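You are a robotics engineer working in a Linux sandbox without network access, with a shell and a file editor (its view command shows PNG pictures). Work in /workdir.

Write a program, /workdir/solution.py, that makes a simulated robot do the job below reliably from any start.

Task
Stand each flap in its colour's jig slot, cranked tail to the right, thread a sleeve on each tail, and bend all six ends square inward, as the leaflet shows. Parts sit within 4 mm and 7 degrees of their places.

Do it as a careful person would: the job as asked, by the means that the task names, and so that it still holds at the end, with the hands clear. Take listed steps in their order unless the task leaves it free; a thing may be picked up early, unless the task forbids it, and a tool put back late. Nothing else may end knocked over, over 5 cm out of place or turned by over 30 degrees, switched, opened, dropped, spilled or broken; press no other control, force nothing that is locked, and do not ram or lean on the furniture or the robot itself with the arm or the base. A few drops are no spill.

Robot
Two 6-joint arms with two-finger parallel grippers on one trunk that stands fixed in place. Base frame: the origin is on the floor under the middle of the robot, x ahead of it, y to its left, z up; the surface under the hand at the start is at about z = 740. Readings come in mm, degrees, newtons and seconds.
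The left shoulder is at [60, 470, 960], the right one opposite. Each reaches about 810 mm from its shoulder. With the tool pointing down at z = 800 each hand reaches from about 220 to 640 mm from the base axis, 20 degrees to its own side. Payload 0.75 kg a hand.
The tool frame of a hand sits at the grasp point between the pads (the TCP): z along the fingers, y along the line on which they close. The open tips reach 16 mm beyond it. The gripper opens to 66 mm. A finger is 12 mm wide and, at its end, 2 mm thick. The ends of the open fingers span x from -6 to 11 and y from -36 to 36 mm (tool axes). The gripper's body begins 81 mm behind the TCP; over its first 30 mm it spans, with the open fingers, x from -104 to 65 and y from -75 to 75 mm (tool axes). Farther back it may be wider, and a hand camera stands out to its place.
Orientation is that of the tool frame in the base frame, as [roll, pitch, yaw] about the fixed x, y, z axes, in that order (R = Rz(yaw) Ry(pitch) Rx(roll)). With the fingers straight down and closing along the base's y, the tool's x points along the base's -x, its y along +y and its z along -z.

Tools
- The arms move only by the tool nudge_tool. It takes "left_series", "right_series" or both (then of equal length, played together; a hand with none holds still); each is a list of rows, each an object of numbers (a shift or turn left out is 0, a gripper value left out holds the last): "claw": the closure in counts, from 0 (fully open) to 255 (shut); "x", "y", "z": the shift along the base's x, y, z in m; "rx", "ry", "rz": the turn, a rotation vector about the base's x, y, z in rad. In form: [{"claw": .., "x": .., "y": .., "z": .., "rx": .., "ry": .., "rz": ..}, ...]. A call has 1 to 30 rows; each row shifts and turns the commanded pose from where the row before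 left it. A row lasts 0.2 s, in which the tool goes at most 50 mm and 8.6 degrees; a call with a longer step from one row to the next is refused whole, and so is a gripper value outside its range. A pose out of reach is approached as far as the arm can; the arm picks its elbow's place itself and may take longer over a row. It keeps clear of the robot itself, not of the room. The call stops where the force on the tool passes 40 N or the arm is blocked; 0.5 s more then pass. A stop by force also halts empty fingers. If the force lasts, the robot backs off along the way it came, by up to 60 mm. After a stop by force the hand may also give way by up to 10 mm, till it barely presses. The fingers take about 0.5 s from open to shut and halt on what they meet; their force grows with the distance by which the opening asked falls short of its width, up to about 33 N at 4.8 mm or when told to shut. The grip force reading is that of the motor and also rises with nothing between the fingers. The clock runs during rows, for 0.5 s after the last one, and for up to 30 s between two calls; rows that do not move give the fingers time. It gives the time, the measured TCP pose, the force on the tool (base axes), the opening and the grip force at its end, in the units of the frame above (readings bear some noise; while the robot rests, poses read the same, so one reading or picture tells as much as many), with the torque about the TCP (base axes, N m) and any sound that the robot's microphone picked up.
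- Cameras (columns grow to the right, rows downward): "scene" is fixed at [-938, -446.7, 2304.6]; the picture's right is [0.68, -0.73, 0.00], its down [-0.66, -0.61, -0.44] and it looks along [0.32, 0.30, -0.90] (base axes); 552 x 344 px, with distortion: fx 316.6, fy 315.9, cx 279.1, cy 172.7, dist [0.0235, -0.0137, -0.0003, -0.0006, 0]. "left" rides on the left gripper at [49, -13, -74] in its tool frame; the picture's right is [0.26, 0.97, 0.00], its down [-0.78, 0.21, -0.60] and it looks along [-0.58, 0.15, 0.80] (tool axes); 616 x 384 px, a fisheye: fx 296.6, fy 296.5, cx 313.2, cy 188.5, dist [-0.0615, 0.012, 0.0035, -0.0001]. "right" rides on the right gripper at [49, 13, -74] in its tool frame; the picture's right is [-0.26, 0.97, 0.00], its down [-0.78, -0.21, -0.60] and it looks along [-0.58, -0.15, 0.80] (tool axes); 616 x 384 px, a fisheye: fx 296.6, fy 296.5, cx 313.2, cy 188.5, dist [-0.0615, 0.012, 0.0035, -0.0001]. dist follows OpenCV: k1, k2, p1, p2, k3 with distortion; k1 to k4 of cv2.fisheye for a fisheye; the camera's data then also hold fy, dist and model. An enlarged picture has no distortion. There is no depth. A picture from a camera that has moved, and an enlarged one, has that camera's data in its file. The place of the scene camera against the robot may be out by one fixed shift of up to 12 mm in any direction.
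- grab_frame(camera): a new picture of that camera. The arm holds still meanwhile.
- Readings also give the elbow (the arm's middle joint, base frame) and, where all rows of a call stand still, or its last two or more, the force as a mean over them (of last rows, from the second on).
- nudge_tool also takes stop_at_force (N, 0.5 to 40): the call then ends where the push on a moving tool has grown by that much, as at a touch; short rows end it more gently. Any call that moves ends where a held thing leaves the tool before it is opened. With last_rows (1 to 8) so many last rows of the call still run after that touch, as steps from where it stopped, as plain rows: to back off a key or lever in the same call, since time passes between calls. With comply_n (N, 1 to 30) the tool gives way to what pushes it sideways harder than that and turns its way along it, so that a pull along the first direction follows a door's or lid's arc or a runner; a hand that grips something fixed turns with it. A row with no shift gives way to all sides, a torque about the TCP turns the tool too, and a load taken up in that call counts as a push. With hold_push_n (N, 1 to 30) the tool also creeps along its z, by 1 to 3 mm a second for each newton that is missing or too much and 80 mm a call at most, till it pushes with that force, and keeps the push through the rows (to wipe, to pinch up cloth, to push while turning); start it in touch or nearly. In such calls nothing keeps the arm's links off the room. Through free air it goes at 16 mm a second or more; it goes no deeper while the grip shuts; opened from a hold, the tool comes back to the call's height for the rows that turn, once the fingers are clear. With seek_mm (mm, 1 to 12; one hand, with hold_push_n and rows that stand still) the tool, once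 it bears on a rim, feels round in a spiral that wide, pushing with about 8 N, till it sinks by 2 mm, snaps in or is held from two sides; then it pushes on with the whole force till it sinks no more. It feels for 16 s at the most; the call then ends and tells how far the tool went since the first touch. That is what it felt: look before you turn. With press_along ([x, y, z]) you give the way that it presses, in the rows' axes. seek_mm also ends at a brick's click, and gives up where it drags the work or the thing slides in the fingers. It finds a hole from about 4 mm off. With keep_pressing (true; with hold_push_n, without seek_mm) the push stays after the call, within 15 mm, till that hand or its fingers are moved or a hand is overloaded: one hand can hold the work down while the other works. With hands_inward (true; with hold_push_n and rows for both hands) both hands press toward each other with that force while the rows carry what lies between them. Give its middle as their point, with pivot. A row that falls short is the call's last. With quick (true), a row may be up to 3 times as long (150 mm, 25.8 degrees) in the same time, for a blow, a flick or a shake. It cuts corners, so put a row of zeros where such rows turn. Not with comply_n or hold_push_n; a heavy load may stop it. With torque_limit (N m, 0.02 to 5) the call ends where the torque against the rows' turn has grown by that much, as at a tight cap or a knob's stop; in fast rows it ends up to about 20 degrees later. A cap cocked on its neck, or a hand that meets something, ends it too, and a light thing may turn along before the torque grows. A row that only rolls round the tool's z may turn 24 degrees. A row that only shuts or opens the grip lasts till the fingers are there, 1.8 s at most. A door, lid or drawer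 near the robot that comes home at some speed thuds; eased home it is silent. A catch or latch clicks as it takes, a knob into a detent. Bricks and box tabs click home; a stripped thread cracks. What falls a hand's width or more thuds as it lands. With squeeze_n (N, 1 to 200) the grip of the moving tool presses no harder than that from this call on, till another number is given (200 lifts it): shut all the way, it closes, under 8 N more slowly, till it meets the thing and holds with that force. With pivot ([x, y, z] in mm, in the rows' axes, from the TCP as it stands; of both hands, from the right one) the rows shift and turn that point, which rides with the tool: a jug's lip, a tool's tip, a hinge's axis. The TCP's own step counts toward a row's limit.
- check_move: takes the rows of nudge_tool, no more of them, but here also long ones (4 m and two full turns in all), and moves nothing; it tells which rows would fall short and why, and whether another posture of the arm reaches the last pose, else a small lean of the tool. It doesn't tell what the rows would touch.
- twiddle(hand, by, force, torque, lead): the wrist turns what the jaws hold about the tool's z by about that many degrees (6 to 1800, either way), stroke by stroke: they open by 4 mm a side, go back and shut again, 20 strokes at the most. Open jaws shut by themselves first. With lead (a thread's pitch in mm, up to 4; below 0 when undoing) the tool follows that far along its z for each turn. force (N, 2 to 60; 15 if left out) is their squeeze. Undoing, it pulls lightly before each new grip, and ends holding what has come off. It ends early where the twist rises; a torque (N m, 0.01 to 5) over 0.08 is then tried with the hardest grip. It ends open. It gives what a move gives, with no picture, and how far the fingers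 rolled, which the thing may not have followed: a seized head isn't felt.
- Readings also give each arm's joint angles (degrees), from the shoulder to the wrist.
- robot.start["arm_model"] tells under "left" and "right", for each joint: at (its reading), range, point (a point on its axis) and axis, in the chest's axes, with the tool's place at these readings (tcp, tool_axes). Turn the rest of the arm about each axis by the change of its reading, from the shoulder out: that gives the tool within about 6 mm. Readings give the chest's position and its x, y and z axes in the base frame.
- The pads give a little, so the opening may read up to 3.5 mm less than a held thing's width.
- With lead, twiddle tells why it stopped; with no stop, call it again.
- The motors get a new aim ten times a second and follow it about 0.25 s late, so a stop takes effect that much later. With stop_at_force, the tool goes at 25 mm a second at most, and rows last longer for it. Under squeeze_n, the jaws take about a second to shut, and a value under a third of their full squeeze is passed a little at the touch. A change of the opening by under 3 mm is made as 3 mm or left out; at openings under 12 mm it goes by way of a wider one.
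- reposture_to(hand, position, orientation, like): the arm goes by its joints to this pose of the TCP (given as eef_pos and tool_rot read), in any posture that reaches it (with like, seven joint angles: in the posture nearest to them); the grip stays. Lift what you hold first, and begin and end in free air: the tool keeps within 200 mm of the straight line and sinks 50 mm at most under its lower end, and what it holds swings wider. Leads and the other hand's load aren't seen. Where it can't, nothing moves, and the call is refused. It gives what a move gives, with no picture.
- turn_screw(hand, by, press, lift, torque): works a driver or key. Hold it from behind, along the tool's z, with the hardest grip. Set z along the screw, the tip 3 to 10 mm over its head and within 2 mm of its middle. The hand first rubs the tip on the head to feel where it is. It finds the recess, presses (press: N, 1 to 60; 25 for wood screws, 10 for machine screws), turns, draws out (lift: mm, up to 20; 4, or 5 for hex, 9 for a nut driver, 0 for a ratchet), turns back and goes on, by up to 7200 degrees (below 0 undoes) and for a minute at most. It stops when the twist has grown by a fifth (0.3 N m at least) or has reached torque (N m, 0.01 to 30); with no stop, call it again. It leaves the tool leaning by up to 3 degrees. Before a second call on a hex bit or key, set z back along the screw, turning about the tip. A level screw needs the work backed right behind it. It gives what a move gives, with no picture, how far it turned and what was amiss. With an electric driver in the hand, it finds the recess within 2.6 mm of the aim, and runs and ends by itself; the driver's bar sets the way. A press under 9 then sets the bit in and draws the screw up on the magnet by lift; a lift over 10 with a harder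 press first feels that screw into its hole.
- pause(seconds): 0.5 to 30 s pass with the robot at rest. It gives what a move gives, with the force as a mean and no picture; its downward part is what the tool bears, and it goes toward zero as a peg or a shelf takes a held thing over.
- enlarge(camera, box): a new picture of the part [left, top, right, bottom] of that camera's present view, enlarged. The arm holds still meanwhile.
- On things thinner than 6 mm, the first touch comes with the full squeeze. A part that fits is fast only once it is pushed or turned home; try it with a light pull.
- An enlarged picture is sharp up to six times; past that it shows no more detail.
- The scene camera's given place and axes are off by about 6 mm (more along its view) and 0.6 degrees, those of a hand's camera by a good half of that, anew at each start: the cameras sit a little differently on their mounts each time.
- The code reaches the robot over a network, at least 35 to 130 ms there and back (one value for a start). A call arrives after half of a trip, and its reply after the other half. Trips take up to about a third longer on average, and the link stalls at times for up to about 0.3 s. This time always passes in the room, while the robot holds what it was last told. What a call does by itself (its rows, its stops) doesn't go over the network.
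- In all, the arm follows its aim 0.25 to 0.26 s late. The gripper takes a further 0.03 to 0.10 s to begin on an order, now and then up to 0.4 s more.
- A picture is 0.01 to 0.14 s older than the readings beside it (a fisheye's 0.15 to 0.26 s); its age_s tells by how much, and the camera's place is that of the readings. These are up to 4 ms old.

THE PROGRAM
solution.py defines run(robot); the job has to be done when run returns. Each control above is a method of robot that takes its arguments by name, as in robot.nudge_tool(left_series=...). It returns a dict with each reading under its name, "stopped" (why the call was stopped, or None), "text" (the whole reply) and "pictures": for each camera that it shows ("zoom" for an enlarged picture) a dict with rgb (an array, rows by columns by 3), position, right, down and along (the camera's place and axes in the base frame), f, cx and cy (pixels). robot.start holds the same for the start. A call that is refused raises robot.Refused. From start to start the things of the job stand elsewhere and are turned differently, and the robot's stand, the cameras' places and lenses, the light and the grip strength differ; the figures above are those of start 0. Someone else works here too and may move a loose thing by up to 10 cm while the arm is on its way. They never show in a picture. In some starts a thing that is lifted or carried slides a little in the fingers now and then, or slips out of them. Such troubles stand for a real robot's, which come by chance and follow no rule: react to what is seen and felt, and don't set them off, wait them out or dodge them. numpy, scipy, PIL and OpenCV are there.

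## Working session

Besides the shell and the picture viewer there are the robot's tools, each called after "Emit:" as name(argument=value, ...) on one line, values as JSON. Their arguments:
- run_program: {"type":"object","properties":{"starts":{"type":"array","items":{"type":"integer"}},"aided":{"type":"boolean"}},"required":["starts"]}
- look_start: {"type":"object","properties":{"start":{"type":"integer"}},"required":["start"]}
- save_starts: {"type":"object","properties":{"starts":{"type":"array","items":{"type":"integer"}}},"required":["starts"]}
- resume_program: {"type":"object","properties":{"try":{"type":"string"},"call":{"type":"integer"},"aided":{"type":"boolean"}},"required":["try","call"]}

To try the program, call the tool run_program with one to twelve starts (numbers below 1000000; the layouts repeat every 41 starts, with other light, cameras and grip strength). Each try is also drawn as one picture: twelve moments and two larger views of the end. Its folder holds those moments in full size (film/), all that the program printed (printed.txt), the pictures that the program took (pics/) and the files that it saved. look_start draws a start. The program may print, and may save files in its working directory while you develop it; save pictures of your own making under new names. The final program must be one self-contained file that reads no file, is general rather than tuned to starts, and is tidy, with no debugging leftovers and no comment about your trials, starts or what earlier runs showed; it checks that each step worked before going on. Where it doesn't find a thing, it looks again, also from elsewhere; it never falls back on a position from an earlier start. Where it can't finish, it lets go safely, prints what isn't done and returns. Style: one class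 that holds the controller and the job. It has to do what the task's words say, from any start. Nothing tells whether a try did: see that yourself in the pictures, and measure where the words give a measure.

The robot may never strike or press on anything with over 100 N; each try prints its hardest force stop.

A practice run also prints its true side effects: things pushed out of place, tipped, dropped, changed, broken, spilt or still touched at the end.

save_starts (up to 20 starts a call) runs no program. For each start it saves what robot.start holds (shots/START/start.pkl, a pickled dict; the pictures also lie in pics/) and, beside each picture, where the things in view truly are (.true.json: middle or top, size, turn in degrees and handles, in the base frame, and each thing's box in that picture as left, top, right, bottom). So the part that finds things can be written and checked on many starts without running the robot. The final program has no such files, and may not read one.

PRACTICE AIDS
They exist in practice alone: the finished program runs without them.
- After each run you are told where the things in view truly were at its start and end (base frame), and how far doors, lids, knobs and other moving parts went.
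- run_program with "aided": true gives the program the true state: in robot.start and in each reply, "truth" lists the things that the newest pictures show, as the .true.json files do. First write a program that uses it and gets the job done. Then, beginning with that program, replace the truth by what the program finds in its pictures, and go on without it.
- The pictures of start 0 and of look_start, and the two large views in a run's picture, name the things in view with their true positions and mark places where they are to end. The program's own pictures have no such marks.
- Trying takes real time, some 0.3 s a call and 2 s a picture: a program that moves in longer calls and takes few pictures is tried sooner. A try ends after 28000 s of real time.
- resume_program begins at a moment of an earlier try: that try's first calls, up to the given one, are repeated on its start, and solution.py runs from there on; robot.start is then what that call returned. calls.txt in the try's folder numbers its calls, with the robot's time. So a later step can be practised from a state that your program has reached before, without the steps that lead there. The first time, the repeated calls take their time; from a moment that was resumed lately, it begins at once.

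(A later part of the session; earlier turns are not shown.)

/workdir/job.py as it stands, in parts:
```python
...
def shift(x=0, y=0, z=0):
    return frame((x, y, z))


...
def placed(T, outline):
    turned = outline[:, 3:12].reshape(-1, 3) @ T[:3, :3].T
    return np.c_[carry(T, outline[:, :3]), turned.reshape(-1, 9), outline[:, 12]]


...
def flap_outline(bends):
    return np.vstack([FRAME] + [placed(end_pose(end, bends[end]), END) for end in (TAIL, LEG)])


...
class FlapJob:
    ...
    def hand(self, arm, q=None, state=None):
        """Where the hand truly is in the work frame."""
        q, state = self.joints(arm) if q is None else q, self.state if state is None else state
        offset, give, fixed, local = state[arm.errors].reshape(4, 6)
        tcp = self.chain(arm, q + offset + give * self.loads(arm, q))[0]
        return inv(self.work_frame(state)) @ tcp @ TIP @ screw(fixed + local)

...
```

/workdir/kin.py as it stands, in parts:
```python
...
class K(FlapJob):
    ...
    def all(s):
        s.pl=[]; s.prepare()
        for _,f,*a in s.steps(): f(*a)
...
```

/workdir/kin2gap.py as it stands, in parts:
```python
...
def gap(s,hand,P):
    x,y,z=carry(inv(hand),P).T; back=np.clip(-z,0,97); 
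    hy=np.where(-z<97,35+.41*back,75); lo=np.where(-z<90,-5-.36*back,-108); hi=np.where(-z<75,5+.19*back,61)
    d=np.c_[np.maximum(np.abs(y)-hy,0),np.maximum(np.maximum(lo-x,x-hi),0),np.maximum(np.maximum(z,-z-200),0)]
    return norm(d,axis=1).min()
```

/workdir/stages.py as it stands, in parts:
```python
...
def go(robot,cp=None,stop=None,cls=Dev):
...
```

```bash
cd /workdir && sed -n 930,1385p job.py
```

```text
    # ------------------------------------------------------------ standing the flaps in their slots

    def pick_flap(self, flap):
        """Take a flap out of its rack with the left hand."""
        arm, middle, flap.pose = self.left, (0, 0, 70), flap.rack
        self.grip(arm, 66)
        self.travel(arm, self.viewpoint(arm, carry(flap.pose, middle), -30, 35, 300))
        self.orient(arm, carry(flap.pose, middle), 130)
        found = self.see_flap(arm, flap, middle, 90, IN_RACK, guesses=swung((0, 0, 10), 5, 25))
        need(found, 'a flap is not to be seen in its rack')
        self.grip(arm, 34)
        self.move(arm, upright(flap.pose) @ LEFT_GRIP @ shift(z=-80))
        self.orient(arm, flap.pose[:3, 3], 150)
        need(self.see_flap(arm, flap, middle, 120, found.cov + 2 * DRIFT), 'a flap is not where it was')
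        self.settle(arm, upright(flap.pose) @ LEFT_GRIP, 15)
        need(self.grip(arm, 0) > 0.25, 'the left fingers missed a flap')
        arm.held = pinched(inv(self.hand(arm)) @ flap.pose)
        self.move(arm, shift(z=45) @ self.hand(arm), pace=12)
        need(self.holds(arm), 'a flap slipped out of the left fingers')
        self.move(arm, shift(-95, 0, OVERHEAD + 20 - self.hand(arm)[2, 3]) @ self.hand(arm))

    def hand_over(self, flap):
        """Pass a flap from the left hand to the right one."""
        left, arm, middle = self.left, self.right, (0, 0, 75)
        self.travel(left, self.from_base(HANDOVER) @ LEFT_GRIP)
        need(self.holds(left), 'a flap slipped out of the left fingers')
        flap.pose = self.hand(left) @ left.held
        self.grip(arm, 66)
        self.travel(arm, self.viewpoint(arm, carry(flap.pose, middle), 55, 50, 250))
        cov = about(LEFT_GRIP[:3, 3], spread([4] * 3, 2 * DEG, 4 * DEG, 2 * DEG))
        found = self.see_flap(arm, flap, middle, 115, cov, guesses=swung(LEFT_GRIP[:3, 3], 8, 64))
        need(found, 'the flap in the left hand is not to be seen')
        left.held = pinched(inv(self.hand(left)) @ flap.pose)
        tail_up = np.clip(np.arcsin(flap.pose[2, 0]) / DEG, 0, 13)
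        grip = RIGHT_GRIP @ turn('y', -tail_up)
        self.grip(arm, 40)
        self.move(arm, flap.pose @ grip @ shift(z=-70))
        found = self.see_flap(arm, flap, middle, 170, found.cov + 4 * DRIFT)
        need(found, 'the flap in the left hand is not to be seen')
        self.settle(arm, flap.pose @ grip, 15)
        self.see_flap(arm, flap, (30, 0, 50), 190, found.cov + 2 * DRIFT)
        need(self.grip(arm, 0) > 0.25, 'the right fingers missed a flap')
        arm.held = pinched(inv(self.hand(arm)) @ flap.pose)
        self.grip(left, 40)
        self.move(left, self.hand(left) @ shift(z=-70), self.from_base(PARKED['left']))

    def face_slot(self, slot):
        """Bring the left camera to where it sees the face of a flap in or over a slot."""
        arm, point = self.left, carry(slot, (0, 0, 90))
        self.grip(arm, 66)
        views = (-45, 320), (-50, 380), (-55, 440), (-60, 500), (-63, 560), (-66, 620)
        self.travel(arm, *[self.viewpoint(arm, point, heading, 50, distance) for heading, distance in views])
        need(self.orient(arm, carry(slot, (0, 0, 10)), self.span(arm, point, 140)), 'the jig is not to be seen')

    def watch_held_flap(self, flap):
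        """Find with the left camera how a flap sits in the right fingers, whose own camera sees it edge on.

        Give the height of its foot over the bottom of its slot.
        """
        arm, point = self.right, carry(inv(self.right.held), (0, 0, 0))
        need(self.holds(arm), 'a flap slipped out of the right fingers')
        flap.pose = self.hand(arm) @ arm.held
        cov = about(point, spread(4, 0.7, 4, 0.7 * DEG, 4 * DEG, 0.7 * DEG))
        half = self.span(self.left, flap.pose[:3, 3], 100)
        need(self.see_flap(self.left, flap, (0, 0, 75), half, cov, guesses=swung(point, 8, 64)),
             'the flap in the right hand is not to be seen')
        slid = unscrew(inv(arm.held) @ inv(self.hand(arm)) @ flap.pose) * (1, 0, 1, 0, 1, 0)
        arm.held = arm.held @ screw(slid)
        return flap.pose[2, 3] - flap.slot[2, 3]

    def see_held_flap(self, flap, doubt):
        """Find the jig and the plane of the flap in the right hand afresh."""
        arm = self.right
        flap.pose = self.hand(arm) @ arm.held
        self.orient(arm, carry(flap.slot, (0, 0, SLOT_DEPTH)), 130)
        flap.pose = self.hand(arm) @ arm.held
        cov = about(RIGHT_GRIP[:3, 3], spread(0.2, 0.6 * doubt, 0.2, doubt * DEG, 0.2 * DEG, doubt * DEG))
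        if self.see_flap(arm, flap, (20, 0, 25), 130, cov):
            arm.held = inv(self.hand(arm)) @ flap.pose

    def insert_flap(self, flap):
        """Lower the flap in the right hand into its slot, and let go once it is seen to be down.

        The mesh has a square corner under the leg, so that goes in first, well clear of the slot's end.
        """
        arm, slot, flap.carried = self.right, flap.slot, True
        if self.hand(arm)[2, 3] > OVERHEAD:
            self.move(arm, shift(-70, 0, 170) @ slot @ inv(arm.held))
        self.move(arm, shift(z=65) @ slot @ TIPPED @ inv(arm.held))
        self.orient(arm, carry(slot, (0, 0, SLOT_DEPTH)), 130)
        self.face_slot(slot)
        self.watch_held_flap(flap)
        self.see_held_flap(flap, 1)
        for _ in range(6):
            self.move(arm, shift(z=SLOT_DEPTH + 9) @ slot @ TIPPED @ inv(arm.held), pace=10)
            self.see_held_flap(flap, 0.3)
            foot, mouth = arm.held[:3, 3], carry(slot, TIPPED[:3, 3] + (0, 0, SLOT_DEPTH - 0.5))
            self.take_aim(arm, foot, mouth, 0.7)
            self.dip(arm, foot, mouth[2] - 8)
            self.see_held_flap(flap, 0.3)
            if self.watch_held_flap(flap) < SLOT_DEPTH - 4:
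                self.move(arm, shift(z=16) @ slot @ TIPPED @ inv(arm.held), slot @ inv(arm.held), pace=8)
                self.watch_held_flap(flap)
                if self.seated(flap, 5, 3):
                    break
        else:
            raise Trouble('a flap does not go into its slot')
        self.grip(arm, 30)
        self.move(arm, self.hand(arm) @ shift(z=-70))

    def regrip_flap(self, flap):
        """Take a flap that stands askew in its slot with the right hand again."""
        arm, grip = self.right, upright(flap.pose) @ RIGHT_GRIP
        self.grip(arm, 30)
        self.travel(arm, grip @ shift(z=-70))
        self.orient(arm, carry(flap.slot, (0, 0, SLOT_DEPTH)), 130)
        self.settle(arm, grip, 15)
        need(self.grip(arm, 0) > 0.25, 'the right fingers missed a flap')
        arm.held = pinched(inv(self.hand(arm)) @ flap.pose)
        self.move(arm, shift(z=45) @ self.hand(arm), pace=12)

    def in_slot(self, flap):
        """Whether the left camera finds a flap in its slot, however it sits there."""
        flap.pose = self.seat(flap)
        half = self.span(self.left, flap.pose[:3, 3], 90)
        return self.see_flap(self.left, flap, (0, 0, 85), half, IN_SLOT, 2, swung((0, 0, 20), 5, 30)) is not None

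    @staticmethod
    def seated(flap, distance=2.7, degrees=1.7):
        """Whether a flap is down in its slot and level, whichever way it leans in the slot's play."""
        error = unscrew(inv(flap.slot) @ upright(flap.pose))
        return norm(error[:3]) < distance and abs(error[4]) < degrees * DEG

    @staticmethod
    def seat(flap):
        """The pose of a flap that is down in its slot and level, leaning as it does now."""
        error = unscrew(inv(flap.slot @ shift(z=10)) @ flap.pose @ shift(z=10))
        play = np.array([1, 0, 0, 3 * DEG, 0, 0])
        return flap.slot @ shift(z=10) @ screw(np.clip(error, -play, play)) @ shift(z=-10)

    def stand_flap(self, flap):
        """Bring a flap into its slot from wherever it is: in its rack, in a hand or askew in the slot."""
        if not self.holds(self.left) and not self.holds(self.right):
            if flap.carried:
                self.park(self.right)
                self.face_slot(flap.slot)
            if not flap.carried or not self.in_slot(flap):
                self.pick_flap(flap)
            elif self.seated(flap):
                return
            else:
                self.regrip_flap(flap)
        if not self.holds(self.right):
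            self.hand_over(flap)
        self.insert_flap(flap)
        need(self.in_slot(flap) and self.seated(flap), 'a flap does not sit in its slot')

    # ------------------------------------------------------------ threading the sleeves

    def sleeve_near(self, place):
        """The pose of a sleeve that stands or lies round a place in view, the one farthest to the left; or None."""
        pic, grid = self.picture_of(self.right, place, 100), np.arange(-110, 110.0)
        eye = pic.camera[:3, 3]
        for spot in pixels(pic, carry(inv(pic.camera), FURNITURE[in_sight(eye, FURNITURE, SOLIDS), :3])):
            cv2.circle(pic.free, np.rint(np.clip(spot, -99, 9999)).astype(int).tolist(), 5, 0, -1)
        for rests in (SLEEVE_RESTS[:1], SLEEVE_RESTS[1:]):
            poses = likely_poses(pic, pic.camera, lambda pose: sleeve_outline(carry(inv(pose), eye))[::2],
                                 [frame(place) @ rest for rest in rests], grid, grid, 1, 6)
            poses = [resting(pose, eye) for pose in poses]
            fits = [fit_sleeve(pic, pose, on_ground(pose, 1.5)) for pose in poses
                    if in_sight(eye, placed(pose, SLEEVE_END), self.solids()).any()]
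            for pose in sorted((found.pose for found in fits if found.share > 0.38), key=lambda pose: -pose[1, 3]):
                sleeve = self.see_sleeve(self.right, pose, on_ground(pose, 1.5), 40)
                if sleeve is not None:
                    return sleeve
        return None

    def find_sleeve(self):
        """The pose of a free sleeve; if none is on the strip, the board is searched."""
        arm = self.right
        self.grip(arm, 66)
        for place in SEARCH:
            view = self.viewpoint(arm, place, self.outward(arm, place) + 30, 15, 330)
            if self.joints_for(arm, view) is not None:
                self.travel(arm, view)
                self.orient(arm, place, 150)
                sleeve = self.sleeve_near(place)
                if sleeve is not None:
                    return sleeve
        raise Trouble('no sleeve is to be seen')

    def is_clear(self, hand):
        """Whether the gripper at a pose keeps off the flaps, the fixed things and the robot's platform."""
        things = np.vstack([FURNITURE, placed(self.from_base(shift()), PLATFORM_EDGE)]
                           + [placed(flap.pose, flap_outline(flap.bends)) for flap in self.flaps])
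        x, y, z = carry(inv(hand), things[:, :3]).T
        back = np.minimum(-z, 97)
        return not np.any((back > 0) & (np.abs(y) < 20 + 0.6 * back) & (x > -7 - 1.05 * back) & (x < 7 + 0.7 * back))

    def choose_grip(self, sleeve):
        """The hand's pose, in a sleeve's frame, at which it has room to take the sleeve."""
        arm, place = self.right, sleeve[:3, 3]
        if stands(sleeve):
            grips = [pointing(place + (0, 0, 3.5), self.outward(arm, place) + side, 30) @ shift(0.5, 0, 4)
                     for side in (70, 35, 0, -35, -70, 105)]
        else:
            heading = np.arctan2(sleeve[1, 2], sleeve[0, 2]) / DEG
            grips = [pointing(place, heading + half, tilt) @ shift(z=1) for tilt in (-35, -28) for half in (0, 180)]
        for margin in (8 * DEG, 0):
            for grip in grips:
                path = self.is_clear(grip) and self.plan(arm, [grip @ shift(z=-110), grip], 42, self.joints(arm))
                if path and min(self.slack(arm, q) for q in path) > margin:
                    return inv(sleeve) @ grip
        raise Trouble('a sleeve lies where the hand cannot take it')

    def pick_sleeve(self, sleeve):
        """Take a sleeve with the right hand."""
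        arm, grip = self.right, self.choose_grip(sleeve)
        self.grip(arm, 30)
        for go, back, doubt in ((self.travel, 110, 4), (self.move, 30, 1.5)):
            go(arm, sleeve @ grip @ shift(z=-back))
            self.orient(arm, sleeve[:3, 3], 140)
            sleeve = self.see_sleeve(arm, sleeve, on_ground(sleeve, doubt), 45)
            need(sleeve is not None, 'a sleeve is not where it was')
        self.settle(arm, sleeve @ grip, 10)
        held = inv(self.hand(arm)) @ sleeve
        need(6 < self.grip(arm, 0) < 10, 'the fingers missed a sleeve')
        arm.held = shift(y=-held[1, 3]) @ held @ turn('x', 0 if held[2, 2] < 0 else 180)
        self.move(arm, shift(z=40) @ self.hand(arm))

    def stand_sleeve(self):
        """Set a sleeve that sits across the fingers upright on the board."""
        arm, place = self.right, SPARE_PLACE + (0, 0, SLEEVE_HALF + 1.5)
        goals = [pointing(place, self.outward(arm, place) + side, 47) @ frame(-arm.held[:3, 3])
                 for side in (70, -70, 45, -45)]
        self.travel(arm, *[shift(z=60) @ goal for goal in goals if self.is_clear(goal)])
        self.orient(arm, STRIP, 190)
        self.settle(arm, frame(place - carry(self.hand(arm), arm.held[:3, 3])) @ self.hand(arm), 10)
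        self.grip(arm, 30)
        self.move(arm, shift(z=40) @ self.hand(arm) @ shift(z=-20), pace=15)

    def fetch_sleeve(self):
        """Get a sleeve into the right hand, so nearly along the fingers that the camera will look down on the tail."""
        for _ in range(3):
            if not self.holds(self.right):
                self.pick_sleeve(self.find_sleeve())
            if stands(self.right.held):
                return
            self.stand_sleeve()
        raise Trouble('a sleeve does not stay upright')

    def see_held_sleeve(self):
        """Find how the sleeve sits in the fingers, in which it may have turned."""
        arm = self.right
        need(self.holds(arm), 'a sleeve slipped out of the fingers')
        cov = along(arm.held, spread(1.5, 0.5, 1.5, 2.5 * DEG, 4 * DEG, 1.5 * DEG))
        pic, fits = self.picture_of(arm, carry(self.hand(arm), arm.held[:3, 3]), 36), []
        for angle in (0, -12, 12, -24, 24, -36, 36):
            held = frame(arm.held[:3, 3]) @ turn('y', angle) @ frame(R=arm.held[:3, :3])
            fits.append(fit_sleeve(pic, self.hand(arm) @ held, cov))
            if fits[-1].share > 0.64:
                break
        need(best_of(fits).good, 'the sleeve in the hand is not to be seen')
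        arm.held = inv(self.hand(arm)) @ best_of(fits).pose

    def over_tail(self, flap, height, side):
        """The hand's pose at which its sleeve is in line with a flap's tail, with its foot at a height over the tip."""
        line_up = flap.pose @ end_pose(TAIL, flap.bends[TAIL]) @ shift(z=END_LENGTH + SLEEVE_HALF + height)
        way = (line_up @ inv(self.right.held))[:3, 2]
        heading = self.outward(self.right, line_up[:3, 3]) + side - np.arctan2(way[1], way[0]) / DEG
        return line_up @ turn('z', heading) @ inv(self.right.held)

    def see_tail(self, flap, half):
        """Find the jig and a flap afresh; give the tip of its tail."""
        self.orient(self.right, carry(flap.slot, (20, 0, SLOT_DEPTH)), 130)
        need(self.see_flap(self.right, flap, (35, 0, 115), half, LEANING, guesses=swung((0, 0, 10), 2, 6)),
             'a tail is not to be seen')
        return carry(flap.pose @ end_pose(TAIL, flap.bends[TAIL]), (0, 0, END_LENGTH))

    def has_sleeve(self, flap):
        """Whether a sleeve rests on a flap's crank; it is looked for from several sides."""
        arm, seat = self.right, flap.pose @ SLEEVE_SEAT
        self.grip(arm, 66)
        for side in (0, -25, 25):
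            self.travel(arm, self.viewpoint(arm, seat[:3, 3], self.outward(arm, seat[:3, 3]) + side, 35, 185))
            self.see_tail(flap, 90)
            if self.see_sleeve(arm, flap.pose @ SLEEVE_SEAT, ON_CRANK, 36) is not None:
                return True
        return False

    def choose_side(self, flap):
        """How far off the arm's own plane the hand must come to a tail to leave its joints room."""
        def merit(side):
            path = self.plan(self.right, [self.over_tail(flap, height, side) for height in (25, -40)], 200, WRIST_DOWN)
            slack = min(self.slack(self.right, q) for q in path[-2:]) / DEG if path else -np.inf
            return min(slack, 15) - 0.1 * abs(side - 2 * self.aside)
        return max((0, -15, 15, -30, 30), key=merit)

    def thread_sleeve(self, flap):
        arm, flap.pose = self.right, self.seat(flap)
        if flap.offered and not self.holds(arm) and self.has_sleeve(flap):
            return
        self.fetch_sleeve()
        self.see_held_sleeve()
        side, flap.offered = self.choose_side(flap), True
        self.travel(arm, self.over_tail(flap, 25, side) @ shift(z=-60))
        self.see_tail(flap, 95)
        self.see_held_sleeve()
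        for _ in range(10):
            self.move(arm, self.over_tail(flap, 7, side), pace=15)
            tip = self.see_tail(flap, 80)
            self.see_held_sleeve()
            foot = carry(arm.held, (0, 0, -SLEEVE_HALF))
            self.take_aim(arm, foot, tip, 0.45)
            self.dip(arm, foot, tip[2] - 7)
            tip = self.see_tail(flap, 80)
            self.see_held_sleeve()
            inside = carry(inv(self.hand(arm) @ arm.held), tip)
            if inside[2] > 3 - SLEEVE_HALF and norm(inside[:2]) < 3:
                break
            self.move(arm, shift(z=tip[2] + 7 - carry(self.hand(arm), foot)[2]) @ self.hand(arm), pace=15)
        else:
            raise Trouble('a sleeve does not go onto its tail')
        self.move(arm, self.over_tail(flap, -40, side), pace=10)
        self.grip(arm, 30)
        self.move(arm, shift(z=30) @ self.hand(arm) @ shift(z=-40))
        self.see_tail(flap, 90)
        need(self.see_sleeve(arm, flap.pose @ SLEEVE_SEAT, ON_CRANK, 36) is not None, 'a sleeve is not on its tail')

    # ------------------------------------------------------------ bending the ends

    def choose_pliers(self, flap, end):
        """The hand's pose on an end, as square to it as leaves the joints room for the whole bend."""
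        def merit(pliers):
            q, slack = WRIST_UP, 9 * DEG
            for bend, back in ((0, STAND_OFF), (0, shift()), (45, shift()), (95, shift()), (90, STAND_OFF)):
                q = self.joints_for(self.right, flap.pose @ end_pose(end, bend * DEG) @ pliers @ back, q)
                if q is None:
                    return -np.inf
                slack = min(slack, self.slack(self.right, q))
            return slack - 0.2 * norm(unscrew(inv(PLIERS[0]) @ pliers)[3:])
        return max(PLIERS, key=merit)

    def is_square(self, flap, end):
        """Look at an end; tell whether it is bent square and the flap is still down in its slot."""
        oriented = flap.bends[end] > 45 * DEG and self.orient(self.right, carry(flap.slot, (0, 0, SLOT_DEPTH)), 150)
        need(self.see_flap(self.right, flap, (0, 0, 115), 150, LEANING + about((0, 0, 120), 9 * DRIFT),
                           np.where(np.arange(2) == end, 4, 1), swung((0, 0, 10), 3, 12)), 'an end is not to be seen')
        flap.askew = oriented and not self.seated(flap)
        return abs(flap.bends[end] - 90 * DEG) < 3 * DEG and not flap.askew

    def pinch_end(self, on_end, pliers):
        """Shut the fingers on an end; give the hand's pose on it as they then hold it."""
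        arm = self.right
        for deeper in (0, -2, 2):
            self.grip(arm, 20)
            self.settle(arm, on_end @ pliers @ shift(z=deeper), 12)
            if self.grip(arm, 0) > 0.25:
                hold = frame(carry(inv(on_end), self.hand(arm)[:3, 3]), pliers[:3, :3])
                return hold @ shift(y=carry(inv(hold), pliers[:3, 3])[1])
        raise Trouble('the fingers missed an end')

    def bend_end(self, flap, end):
        """Turn an end about its bending point, a little too far for its spring, until it is seen to be square."""
        arm, pliers = self.right, self.choose_pliers(flap, end)
        view = pliers @ STAND_OFF @ shift(z=-abs(self.aside))
        if self.joints(arm)[4] > 0:
            self.flip_wrist(arm, SLOTS[1] @ pointing((-40, -65, 265), 90, 90), WRIST_UP)
        self.grip(arm, 50)
        self.travel(arm, flap.pose @ end_pose(end, 0) @ view)
        for _ in range(6):
            self.move(arm, flap.pose @ end_pose(end, flap.bends[end]) @ view)
            if self.is_square(flap, end):
                return
            start = flap.bends[end]
            finish = 90 * DEG + np.clip(90 * DEG - start, -OVERBEND[end], OVERBEND[end])
            hold = self.pinch_end(flap.pose @ end_pose(end, start), pliers)
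            drop = unscrew(inv(flap.pose) @ shift(z=-1.5) @ (self.seat(flap) if flap.askew else flap.pose))
            parts = np.linspace(0, 1, int(abs(finish - start) / (5 * DEG)) + 3)[1:]
            self.move(arm, *[flap.pose @ screw(t * drop) @ end_pose(end, start + t * (finish - start)) @ hold
                             for t in parts])
            flap.pose, flap.bends[end] = self.seat(flap), 90 * DEG
            self.grip(arm, 12)
            self.move(arm, self.hand(arm) @ shift(z=-25), pace=12)
            self.grip(arm, 50)
        raise Trouble('an end does not come square')

    # ------------------------------------------------------------ the job

    def withdraw(self, arm):
        """Take a hand out of the work: straight up with what it holds, else backward with open fingers."""
        if self.hand(arm)[2, 3] > OVERHEAD + 60:
            return
        stopped = arm.command is None
        if stopped:
            arm.command = self.joints(arm) - SAG * self.loads(arm, self.joints(arm))
        if self.holds(arm):
            self.move(arm, shift(z=60) @ self.hand(arm), pace=15)
        else:
            self.grip(arm, max(self.width(arm), 20))
            self.move(arm, self.hand(arm) @ shift(z=-45), pace=15)
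        if stopped:
            arm.command = None

    def attempt(self, step, *arguments):
        """Do a step; after trouble, get the hands out of the way and take it up again, looking from elsewhere."""
        for self.aside in ASIDES:
            try:
                return step(*arguments)
            except Trouble as trouble:
                last = trouble
            for arm in (self.right, self.left):
                with suppress(Trouble):
                    self.withdraw(arm)
        raise last

    def let_go(self, arm):
        """Set down what a hand holds on the free part of the board, and take the hand away."""
        if self.holds(arm):
            now = carry(self.hand(arm), arm.held[:3, 3])
            places = sorted((np.array([x, y, SLEEVE_HALF - 12]) for x in (-120, 90) for y in range(-380, 400, 40)),
                            key=lambda place: norm(place - now))
            self.travel(arm, *filter(self.is_clear, [frame(place - now) @ self.hand(arm) for place in places]))
            self.grip(arm, 30)
        self.park(arm)

    def steps(self):
        """What there is to do, in order: words for it, a method and its arguments."""
        flaps = list(zip(('left', 'middle', 'right'), self.flaps))
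        return ([(f'stand the {name} flap', self.stand_flap, flap) for name, flap in flaps]
                + [('take the left hand away', self.park, self.left)]
                + [(f'thread a sleeve on the {name} flap', self.thread_sleeve, flap) for name, flap in flaps]
                + [(f'bend the tail of the {name} flap', self.bend_end, flap, TAIL) for name, flap in flaps]
                + [(f'bend the leg of the {name} flap', self.bend_end, flap, LEG) for name, flap in flaps]
                + [(f'check the {name} flap', self.bend_end, flap, TAIL) for name, flap in reversed(flaps)]
                + [('take the right hand away', self.park, self.right)])

    def run(self):
        done = 0
        try:
            self.attempt(self.prepare)
            for _, step, *arguments in self.steps():
                self.attempt(step, *arguments)
                done += 1
            print('All three flaps are stood, sleeved and bent.')
        except Trouble as trouble:
            for arm in (self.left, self.right):
                with suppress(Trouble):
                    self.let_go(arm)
            undone = '; '.join(words for words, *_ in self.steps()[done:])
            print(f'Stopped because {trouble}. Not done: {undone}.')


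def run(robot):
    FlapJob(robot).run()
```

```bash
cd /workdir && cat dev.py stages.py kin2.py kin3.py
```

```text
import sys,os,pickle,time,traceback,glob
sys.path.insert(0,'/workdir')
import job
from job import *
np.set_printoptions(precision=2,suppress=True,linewidth=200)
def overlay(pic,O,txt=''):
    im=np.ascontiguousarray(pic.rgb[:,:,::-1]).copy()
    im[pic.free<.5]=im[pic.free<.5]//2+np.array([50,0,0],np.uint8)
    if len(O):
      uv,n,h=drawn(pic,O)
      for s in(-1,1):
        for u,v in np.rint(uv+s*h[:,None]*n).astype(int):
            if 0<=u<im.shape[1]-1 and 0<=v<im.shape[0]-1: im[v:v+2,u:u+2]=(0,0,255)
    im=im[::-1,::-1].copy(); cv2.putText(im,txt,(4,18),0,.6,(0,255,255),2)
    return im
LOG=None
def log(*a):
    global LOG
    if LOG is None: LOG=open('log.txt','w')
    print(*a,file=LOG,flush=True)
_fit=job.fit
def fit(pic,model,cov,*a,**k):
    t=time.time(); r=_fit(pic,model,cov,*a,**k)
    who,who2=[f.name for f in traceback.extract_stack()[::-1][1:] if f.name not in('fitted','fit_flap','<listcomp>')][:2]
    sc=np.where(np.diag(cov)<.2**2,1/DEG,1); sc[:3]=1
    log(f'  fit p{pic.n} {who}<{who2} share {r.share:.2f} n {r.count} chi {r.x@inv(cov)@r.x:.0f} x',r.x*sc,'sd',np.sqrt(np.diag(r.cov))*sc,f'{time.time()-t:.1f}s')
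    pic.k=getattr(pic,'k',-1)+1
    os.makedirs('o',exist_ok=True); cv2.imwrite(f'o/{pic.n:03d}_{pic.k}.jpg',overlay(pic,r.outline,f'{pic.n} {who2} {r.share:.2f}'),[1,88])
    return r
job.fit=fit
_ff=job.fit_flap
def fit_flap(pic,flap,*a):
    r=_ff(pic,flap,*a)
    log(f'  FLAP p{pic.n}',traceback.extract_stack()[-3].name,None if r is None else f'share {r.share:.2f} merit {r.merit-1:.2f} n {r.count} moved {pose6(inv(flap.pose)@r.pose).round(1)} bends {(r.bends/DEG).round(1)}')
    return r
job.fit_flap=fit_flap
def pose6(T): return np.r_[T[:3,3],Rotation.from_matrix(T[:3,:3]).as_euler('xyz',degrees=True)]
class Dev(FlapJob):
    calls=0; npic=0
    def call(s,tool,**a):
        r=super().call(tool,**a); s.calls+=1
        if r.get('stopped'): log('STOPPED',s.calls,r['text'][:600])
        return r
    def picture(s,arm,ray,half):
        p=super().picture(arm,ray,half); p.n=s.npic; s.npic+=1
        os.makedirs('p',exist_ok=True)
        pickle.dump(dict(rgb=p.rgb,f=p.f,centre=p.centre,free=p.free.astype(bool),hand=s.hand(arm),mount=arm.mount,arm=arm.name,q=s.joints(arm),width=s.width(arm),flaps=[(f.pose,f.bends.copy()) for f in s.flaps],call=s.calls),open(f'p/{p.n:03d}.pkl','wb'))
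        return p
    def landed(s,arm,q,way):
        now=s.joints(arm); e=s.hand(arm,now)[:3,3]-s.hand(arm,q)[:3,3]
        log(f'move c{s.calls} t{s.reading["t"]:.0f}',arm.name,next(f.name for f in traceback.extract_stack()[::-1] if f.name not in('landed','follow','move','settle','travel')),'at',s.hand(arm)[:3,3].round(1),'err',e.round(1),'q',(now/DEG).round(0),'dq',(now-q)/DEG,'F',s.reading[arm.name+'_wrist_force'],'w',s.width(arm))
        with open('moves.pkl','ab') as f: pickle.dump((arm.name,q,now,way,s.loads(arm,q),arm.bias.copy(),SAG,FRICTION+LOAD_FRICTION*np.abs(s.loads(arm,q))),f)
        super().landed(arm,q,way)
    def grip(s,arm,width):
        w=super().grip(arm,width); log(f'grip c{s.calls}',arm.name,width,'->',w,s.reading[arm.name+'_finger_force'],s.reading[arm.name+'_wrist_force']); return w
    def dip(s,arm,point,height):
        a=carry(s.hand(arm),point); tg=s.target; q=s.swing(arm,point,tg); n=s.joints(arm); n[1]=q[1]; m0=carry(s.hand(arm,n),point)-tg
        super().dip(arm,point,height)
        q=s.swing(arm,point,tg); n=s.joints(arm); n[1]=q[1]; m1=carry(s.hand(arm,n),point)-tg
        log('DIP from',(a-tg).round(2),'aimed',m0.round(2),'after',m1.round(2),'depth',(carry(s.hand(arm),point)-tg)[2].round(2))
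    def take_aim(s,arm,point,target,w):
        s.target=target; super().take_aim(arm,point,target,w)
    def attempt(s,step,*a):
        def logged(*a):
            try: return step(*a)
            except Trouble:
                e=sys.exc_info(); m=f'TROUBLE c{s.calls} p{s.npic} '+'>'.join(f.name for f in traceback.extract_tb(e[2])[1:] if f.name!='need')+f': {e[1]}'
                log(m); print(m[:200]); raise
        return super().attempt(logged,*a)
    def watch_held_flap(s,flap):
        h=s.right.held.copy(); r=super().watch_held_flap(flap)
        log('WATCH',pose6(inv(h)@inv(s.hand(s.right))@flap.pose).round(1),'in slot',pose6(inv(flap.slot)@flap.pose).round(1)); return r
    def report(s):
        log('work',pose6(s.work_frame()))
        for a in(s.left,s.right):
            e=s.state[a.errors].reshape(4,6); log(a.name,'off',e[0]/DEG,'give',e[1]/DEG,'fixed',e[2,:3],e[2,3:]/DEG,'mount',a.mount[:3,3],'bias',a.bias.ravel()/DEG)
    def save(s,tag):
        d={k:v for k,v in s.__dict__.items() if k!='robot'}
        pickle.dump(d,open(f'cp_{tag}.pkl','wb')); log('CHECKPOINT',tag,'call',s.calls)
    @classmethod
    def load(c,robot,f):
        s=c.__new__(c); s.__dict__.update(pickle.load(open(f,'rb'))); s.robot=robot; s.aside=0
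        for f in s.flaps: f.carried=getattr(f,'carried',False)
        return s
from dev import *
NAMES=['stood0','stood1','stood2','parked','sleeved0','sleeved1','sleeved2']+[f'bent{e}{i}' for e in(0,1,2) for i in range(3)]+['end']
def go(robot,cp=None,stop=None,cls=Dev):
    j=cls(robot) if cp is None else cls.load(robot,glob.glob(f'/workdir/runs/{cp[0]}*/cp_{cp[1]}.pkl')[0])
    n='prep'
    try:
        if cp is None: j.attempt(j.prepare); j.save('prep')
        for n,(_,f,*a) in list(zip(NAMES,j.steps()))[NAMES.index(cp[1])+1 if cp and cp[1]!='prep' else 0:]:
            j.attempt(f,*a); log('STATE',*[f'{pose6(inv(f.slot)@f.pose).round(1)} {(f.bends/DEG).round(1)}' for f in j.flaps]); j.save(n)
            if n==stop: break
    except Exception as e:
        log(traceback.format_exc()); print('FAILED',n,e)
        for arm in (j.left,j.right):
            with suppress(Trouble): j.let_go(arm)
    j.report()
from kin import *
def gap(s,hand,P):
    x,y,z=carry(inv(hand),P).T; back=np.clip(-z,0,97); 
    hy=np.where(-z<97,35+.41*back,75); lo=np.where(-z<90,-5-.36*back,-108); hi=np.where(-z<75,5+.19*back,61)
    d=np.c_[np.maximum(np.abs(y)-hy,0),np.maximum(np.maximum(lo-x,x-hi),0),np.maximum(np.maximum(z,-z-200),0)]
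    return norm(d,axis=1).min()
class K2(K):
    def note(s,a,path):
        who=next(f.name for f in traceback.extract_stack()[::-1] if f.name not in('note','follow','move','settle','travel','reposture','flip_wrist'))
        if who in('face_slot','tour','label_colours','flap_colour','find_sleeve','has_sleeve') and s.work is s.true:
            for q in path:
                h=s.hand(a,q)
                for n,P in(('flaps',np.vstack([placed(f.pose,flap_outline(f.bends)) for f in s.flaps])),('plat',placed(s.from_base(shift()),PLATFORM_EDGE))):
                    g=gap(s,h,P[:,:3])
                    if g<25: s.hit[who+':'+n]=min(s.hit.get(who+':'+n,99),int(g))
        super().note(a,path)
for x,y in [(460,-240),(460,-190),(510,-190),(460,-290),(510,-240),(460,-340),(560,-140),(510,-140)]:
  out=[]
  for aside in (0,8,-8,16,-16):
    k=K2(x,y); k.aside=aside; k.hit={}
    try: k.all(); r='ok'
    except Trouble as e: r='FAIL '+'>'.join(f.name for f in traceback.extract_tb(sys.exc_info()[2])[2:-1])
    out.append(f'{r}{k.hit or ""}')
  print(x,y,out)
from kin import *
from kin2gap import gap
class K2(K):
    def face_slot(s,sl):
        s.trace=[]; super().face_slot(sl); a=s.left
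        res=[]
        for i,f in enumerate(s.flaps):
            P=placed(f.pose,flap_outline(f.bends))[:,:3]
            gs=[gap(s,s.hand(a,t[2]['left']),P) for t in s.trace]; k=int(np.argmin(gs))
            if gs[k]<25:
                h=s.hand(a,s.trace[k][2]['left']); j=np.argmin([gap(s,h,p[None]) for p in P]); res.append((i,int(gs[k]),f'{k}/{len(gs)-1}',carry(inv(h),P[j]).round().tolist(),P[j].round().tolist()))
        print('  ',s.pl[-1],s.hand(a)[:3,3].round(),res)
for x,y in [(460,-240),(460,-190),(510,-190),(560,-140)]:
    print(x,y); k=K2(x,y); k.all()
```

```bash
cd /workdir && cat kin.py && cat > kin4.py <<'E'
from kin import *
from kin2gap import gap
class K2(K):
    def face_slot(s,sl):
        s.trace=[]; super().face_slot(sl); a=s.left
        res=[]
        for i,f in enumerate(s.flaps):
            pose=f.pose
            if f.slot is sl: pose=shift(z=65)@sl
            P=placed(pose,flap_outline(f.bends))[:,:3]
            gs=[gap(s,s.hand(a,t[2]['left']),P) for t in s.trace]; k=int(np.argmin(gs))
            if gs[k]<40: res.append((i,int(gs[k]),f'{k}/{len(gs)-1}'))
        s.out.append(res)
for x,y in [(460,-240),(460,-190),(510,-190),(460,-290),(510,-240),(460,-340),(560,-140),(510,-140)]:
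  for aside in (0,8,-8,16,-16):
    k=K2(x,y); k.aside=aside; k.out=[]
    try: k.all(); r='ok'
    except Trouble as e: r='FAIL '+str(e)
    print(x,y,aside,r,k.out)
E
timeout 550 python kin4.py
```

```text
# ideal kinematic dry run over layouts
from fake import *
import traceback,job
job.colour=lambda *a:np.zeros(3)
class K(FlapJob):
    def __init__(s,x,y,yaw=0):
        super().__init__(R); s.q={a.name:FlapJob.joints(s,a) for a in(s.left,s.right)}; s.w={'left':66,'right':66}
        s.true=shift(x,y,770)@turn('z',yaw); s.worst={}; s.trace=[]
    def joints(s,a): return s.q[a.name]
    def width(s,a): return s.w[a.name]
    def note(s,a,path):
        who=next(f.name for f in traceback.extract_stack()[::-1] if f.name not in('note','follow','move','settle','travel','reposture','flip_wrist'))
        m=min(s.slack(a,q) for q in path)/DEG; k=a.name[0]+':'+who
        if m<s.worst.get(k,(99,))[0]: s.worst[k]=(m,min(path,key=lambda q:s.slack(a,q))/DEG)
        for q in path: s.q[a.name]=q; s.trace.append((who,a.name,dict(s.q),[f.pose for f in s.flaps]))
    def follow(s,a,path): s.note(a,path)
    def reposture(s,a,q): s.note(a,[q])
    def grip(s,a,w):
        s.w[a.name]=w if w else s.thick
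        if w: a.held=None
        return s.w[a.name]
    thick=.7
    def calibrate_mount(s,a): pass
    def find_jig(s): s.move(s.right,pointing((390,-250,1090),0,12)); s.work=s.true
    def orient(s,*a): return True
    def picture_of(s,*a): return None
    def see_held_sleeve(s): pass
    def is_clear(s,h):
        r=super().is_clear(h); s.pl.append("" if r else "X"); return r
    def choose_side(s,f):
        r=super().choose_side(f); s.pl.append(f's{r}'); return r
    def see_flap(s,*a,**k): return SimpleNamespace(cov=DRIFT,pic=None)
    def see_sleeve(s,a,pose,*b,**k): return pose
    n=0
    def find_sleeve(s):
        a=s.right; s.travel(a, s.viewpoint(a, STRIP, s.outward(a, STRIP) + 30, 15, 330)); s.n+=1; s.thick=8
        return frame(STRIP)@shift(0,120-60*s.n,SLEEVE_HALF)
    def face_slot(s,sl):
        super().face_slot(sl); s.pl.append(f'{norm(s.camera(s.left)[:3,3]-carry(sl,(0,0,90))):.0f}')
    def choose_pliers(s,f,e):
        p=super().choose_pliers(f,e); s.pl.append([i for i,P in enumerate(PLIERS) if P is p][0]); return p
    def all(s):
        s.pl=[]; s.prepare()
        for _,f,*a in s.steps(): f(*a)
if __name__=='__main__':
  for x,y in [(460,-240),(460,-190),(510,-190),(460,-290),(510,-240),(460,-340),(560,-140),(510,-140),(460,-140),(560,-190),(510,-290),(410,-240),(410,-190),(410,-290),(560,-240),(560,-290),(510,-340),(460,-90),(510,-90),(560,-90),(610,-140),(460,-390)]:
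    k=K(x,y)
    try: k.all(); r='ok'
    except Trouble as e: r='FAIL '+'>'.join(f.name for f in traceback.extract_tb(sys.exc_info()[2])[2:])
    print(x,y,r,k.pl,{n:f'{m:.0f} {q.round()}' for n,(m,q) in k.worst.items() if m<9})
460 -240 0 ok [[], [], []]
460 -240 8 ok [[], [], []]
460 -240 -8 ok [[], [], []]
460 -240 16 ok [[], [], []]
460 -240 -16 ok [[], [], []]
460 -190 0 ok [[], [], []]
460 -190 8 ok [[], [], []]
460 -190 -8 ok [[], [], []]
460 -190 16 ok [[], [], []]
460 -190 -16 ok [[], [], []]
510 -190 0 ok [[], [], []]
510 -190 8 ok [[], [], []]
510 -190 -8 ok [[], [], []]
510 -190 16 ok [[], [], []]
510 -190 -16 ok [[], [], []]
460 -290 0 ok [[], [], []]
460 -290 8 ok [[], [], []]
460 -290 -8 ok [[], [], []]
460 -290 16 ok [[], [], []]
460 -290 -16 ok [[], [], []]
510 -240 0 ok [[], [], []]
510 -240 8 ok [[], [], []]
510 -240 -8 ok [[], [], []]
510 -240 16 ok [[], [], []]
510 -240 -16 ok [[], [], []]
460 -340 0 ok [[], [], []]
460 -340 8 ok [[], [], []]
460 -340 -8 ok [[], [], []]
460 -340 16 ok [[], [], []]
460 -340 -16 ok [[], [], []]
560 -140 0 ok [[], [], []]
560 -140 8 ok [[], [], []]
560 -140 -8 ok [[], [], []]
560 -140 16 ok [[], [], []]
560 -140 -16 ok [[], [], []]
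510 -140 0 ok [[], [], []]
510 -140 8 ok [[], [], []]
510 -140 -8 ok [[], [], []]
510 -140 16 ok [[], [], []]
510 -140 -16 ok [[], [], []]
```

```bash
cd /workdir && cat > solution.py <<'E'
import sys; sys.path.insert(0,'/workdir')
from stages import go
def run(robot): go(robot)
E
python -c "print([(n,n%41) for n in range(287,328)])"
```

```text
[(287, 0), (288, 1), (289, 2), (290, 3), (291, 4), (292, 5), (293, 6), (294, 7), (295, 8), (296, 9), (297, 10), (298, 11), (299, 12), (300, 13), (301, 14), (302, 15), (303, 16), (304, 17), (305, 18), (306, 19), (307, 20), (308, 21), (309, 22), (310, 23), (311, 24), (312, 25), (313, 26), (314, 27), (315, 28), (316, 29), (317, 30), (318, 31), (319, 32), (320, 33), (321, 34), (322, 35), (323, 36), (324, 37), (325, 38), (326, 39), (327, 40)]
```

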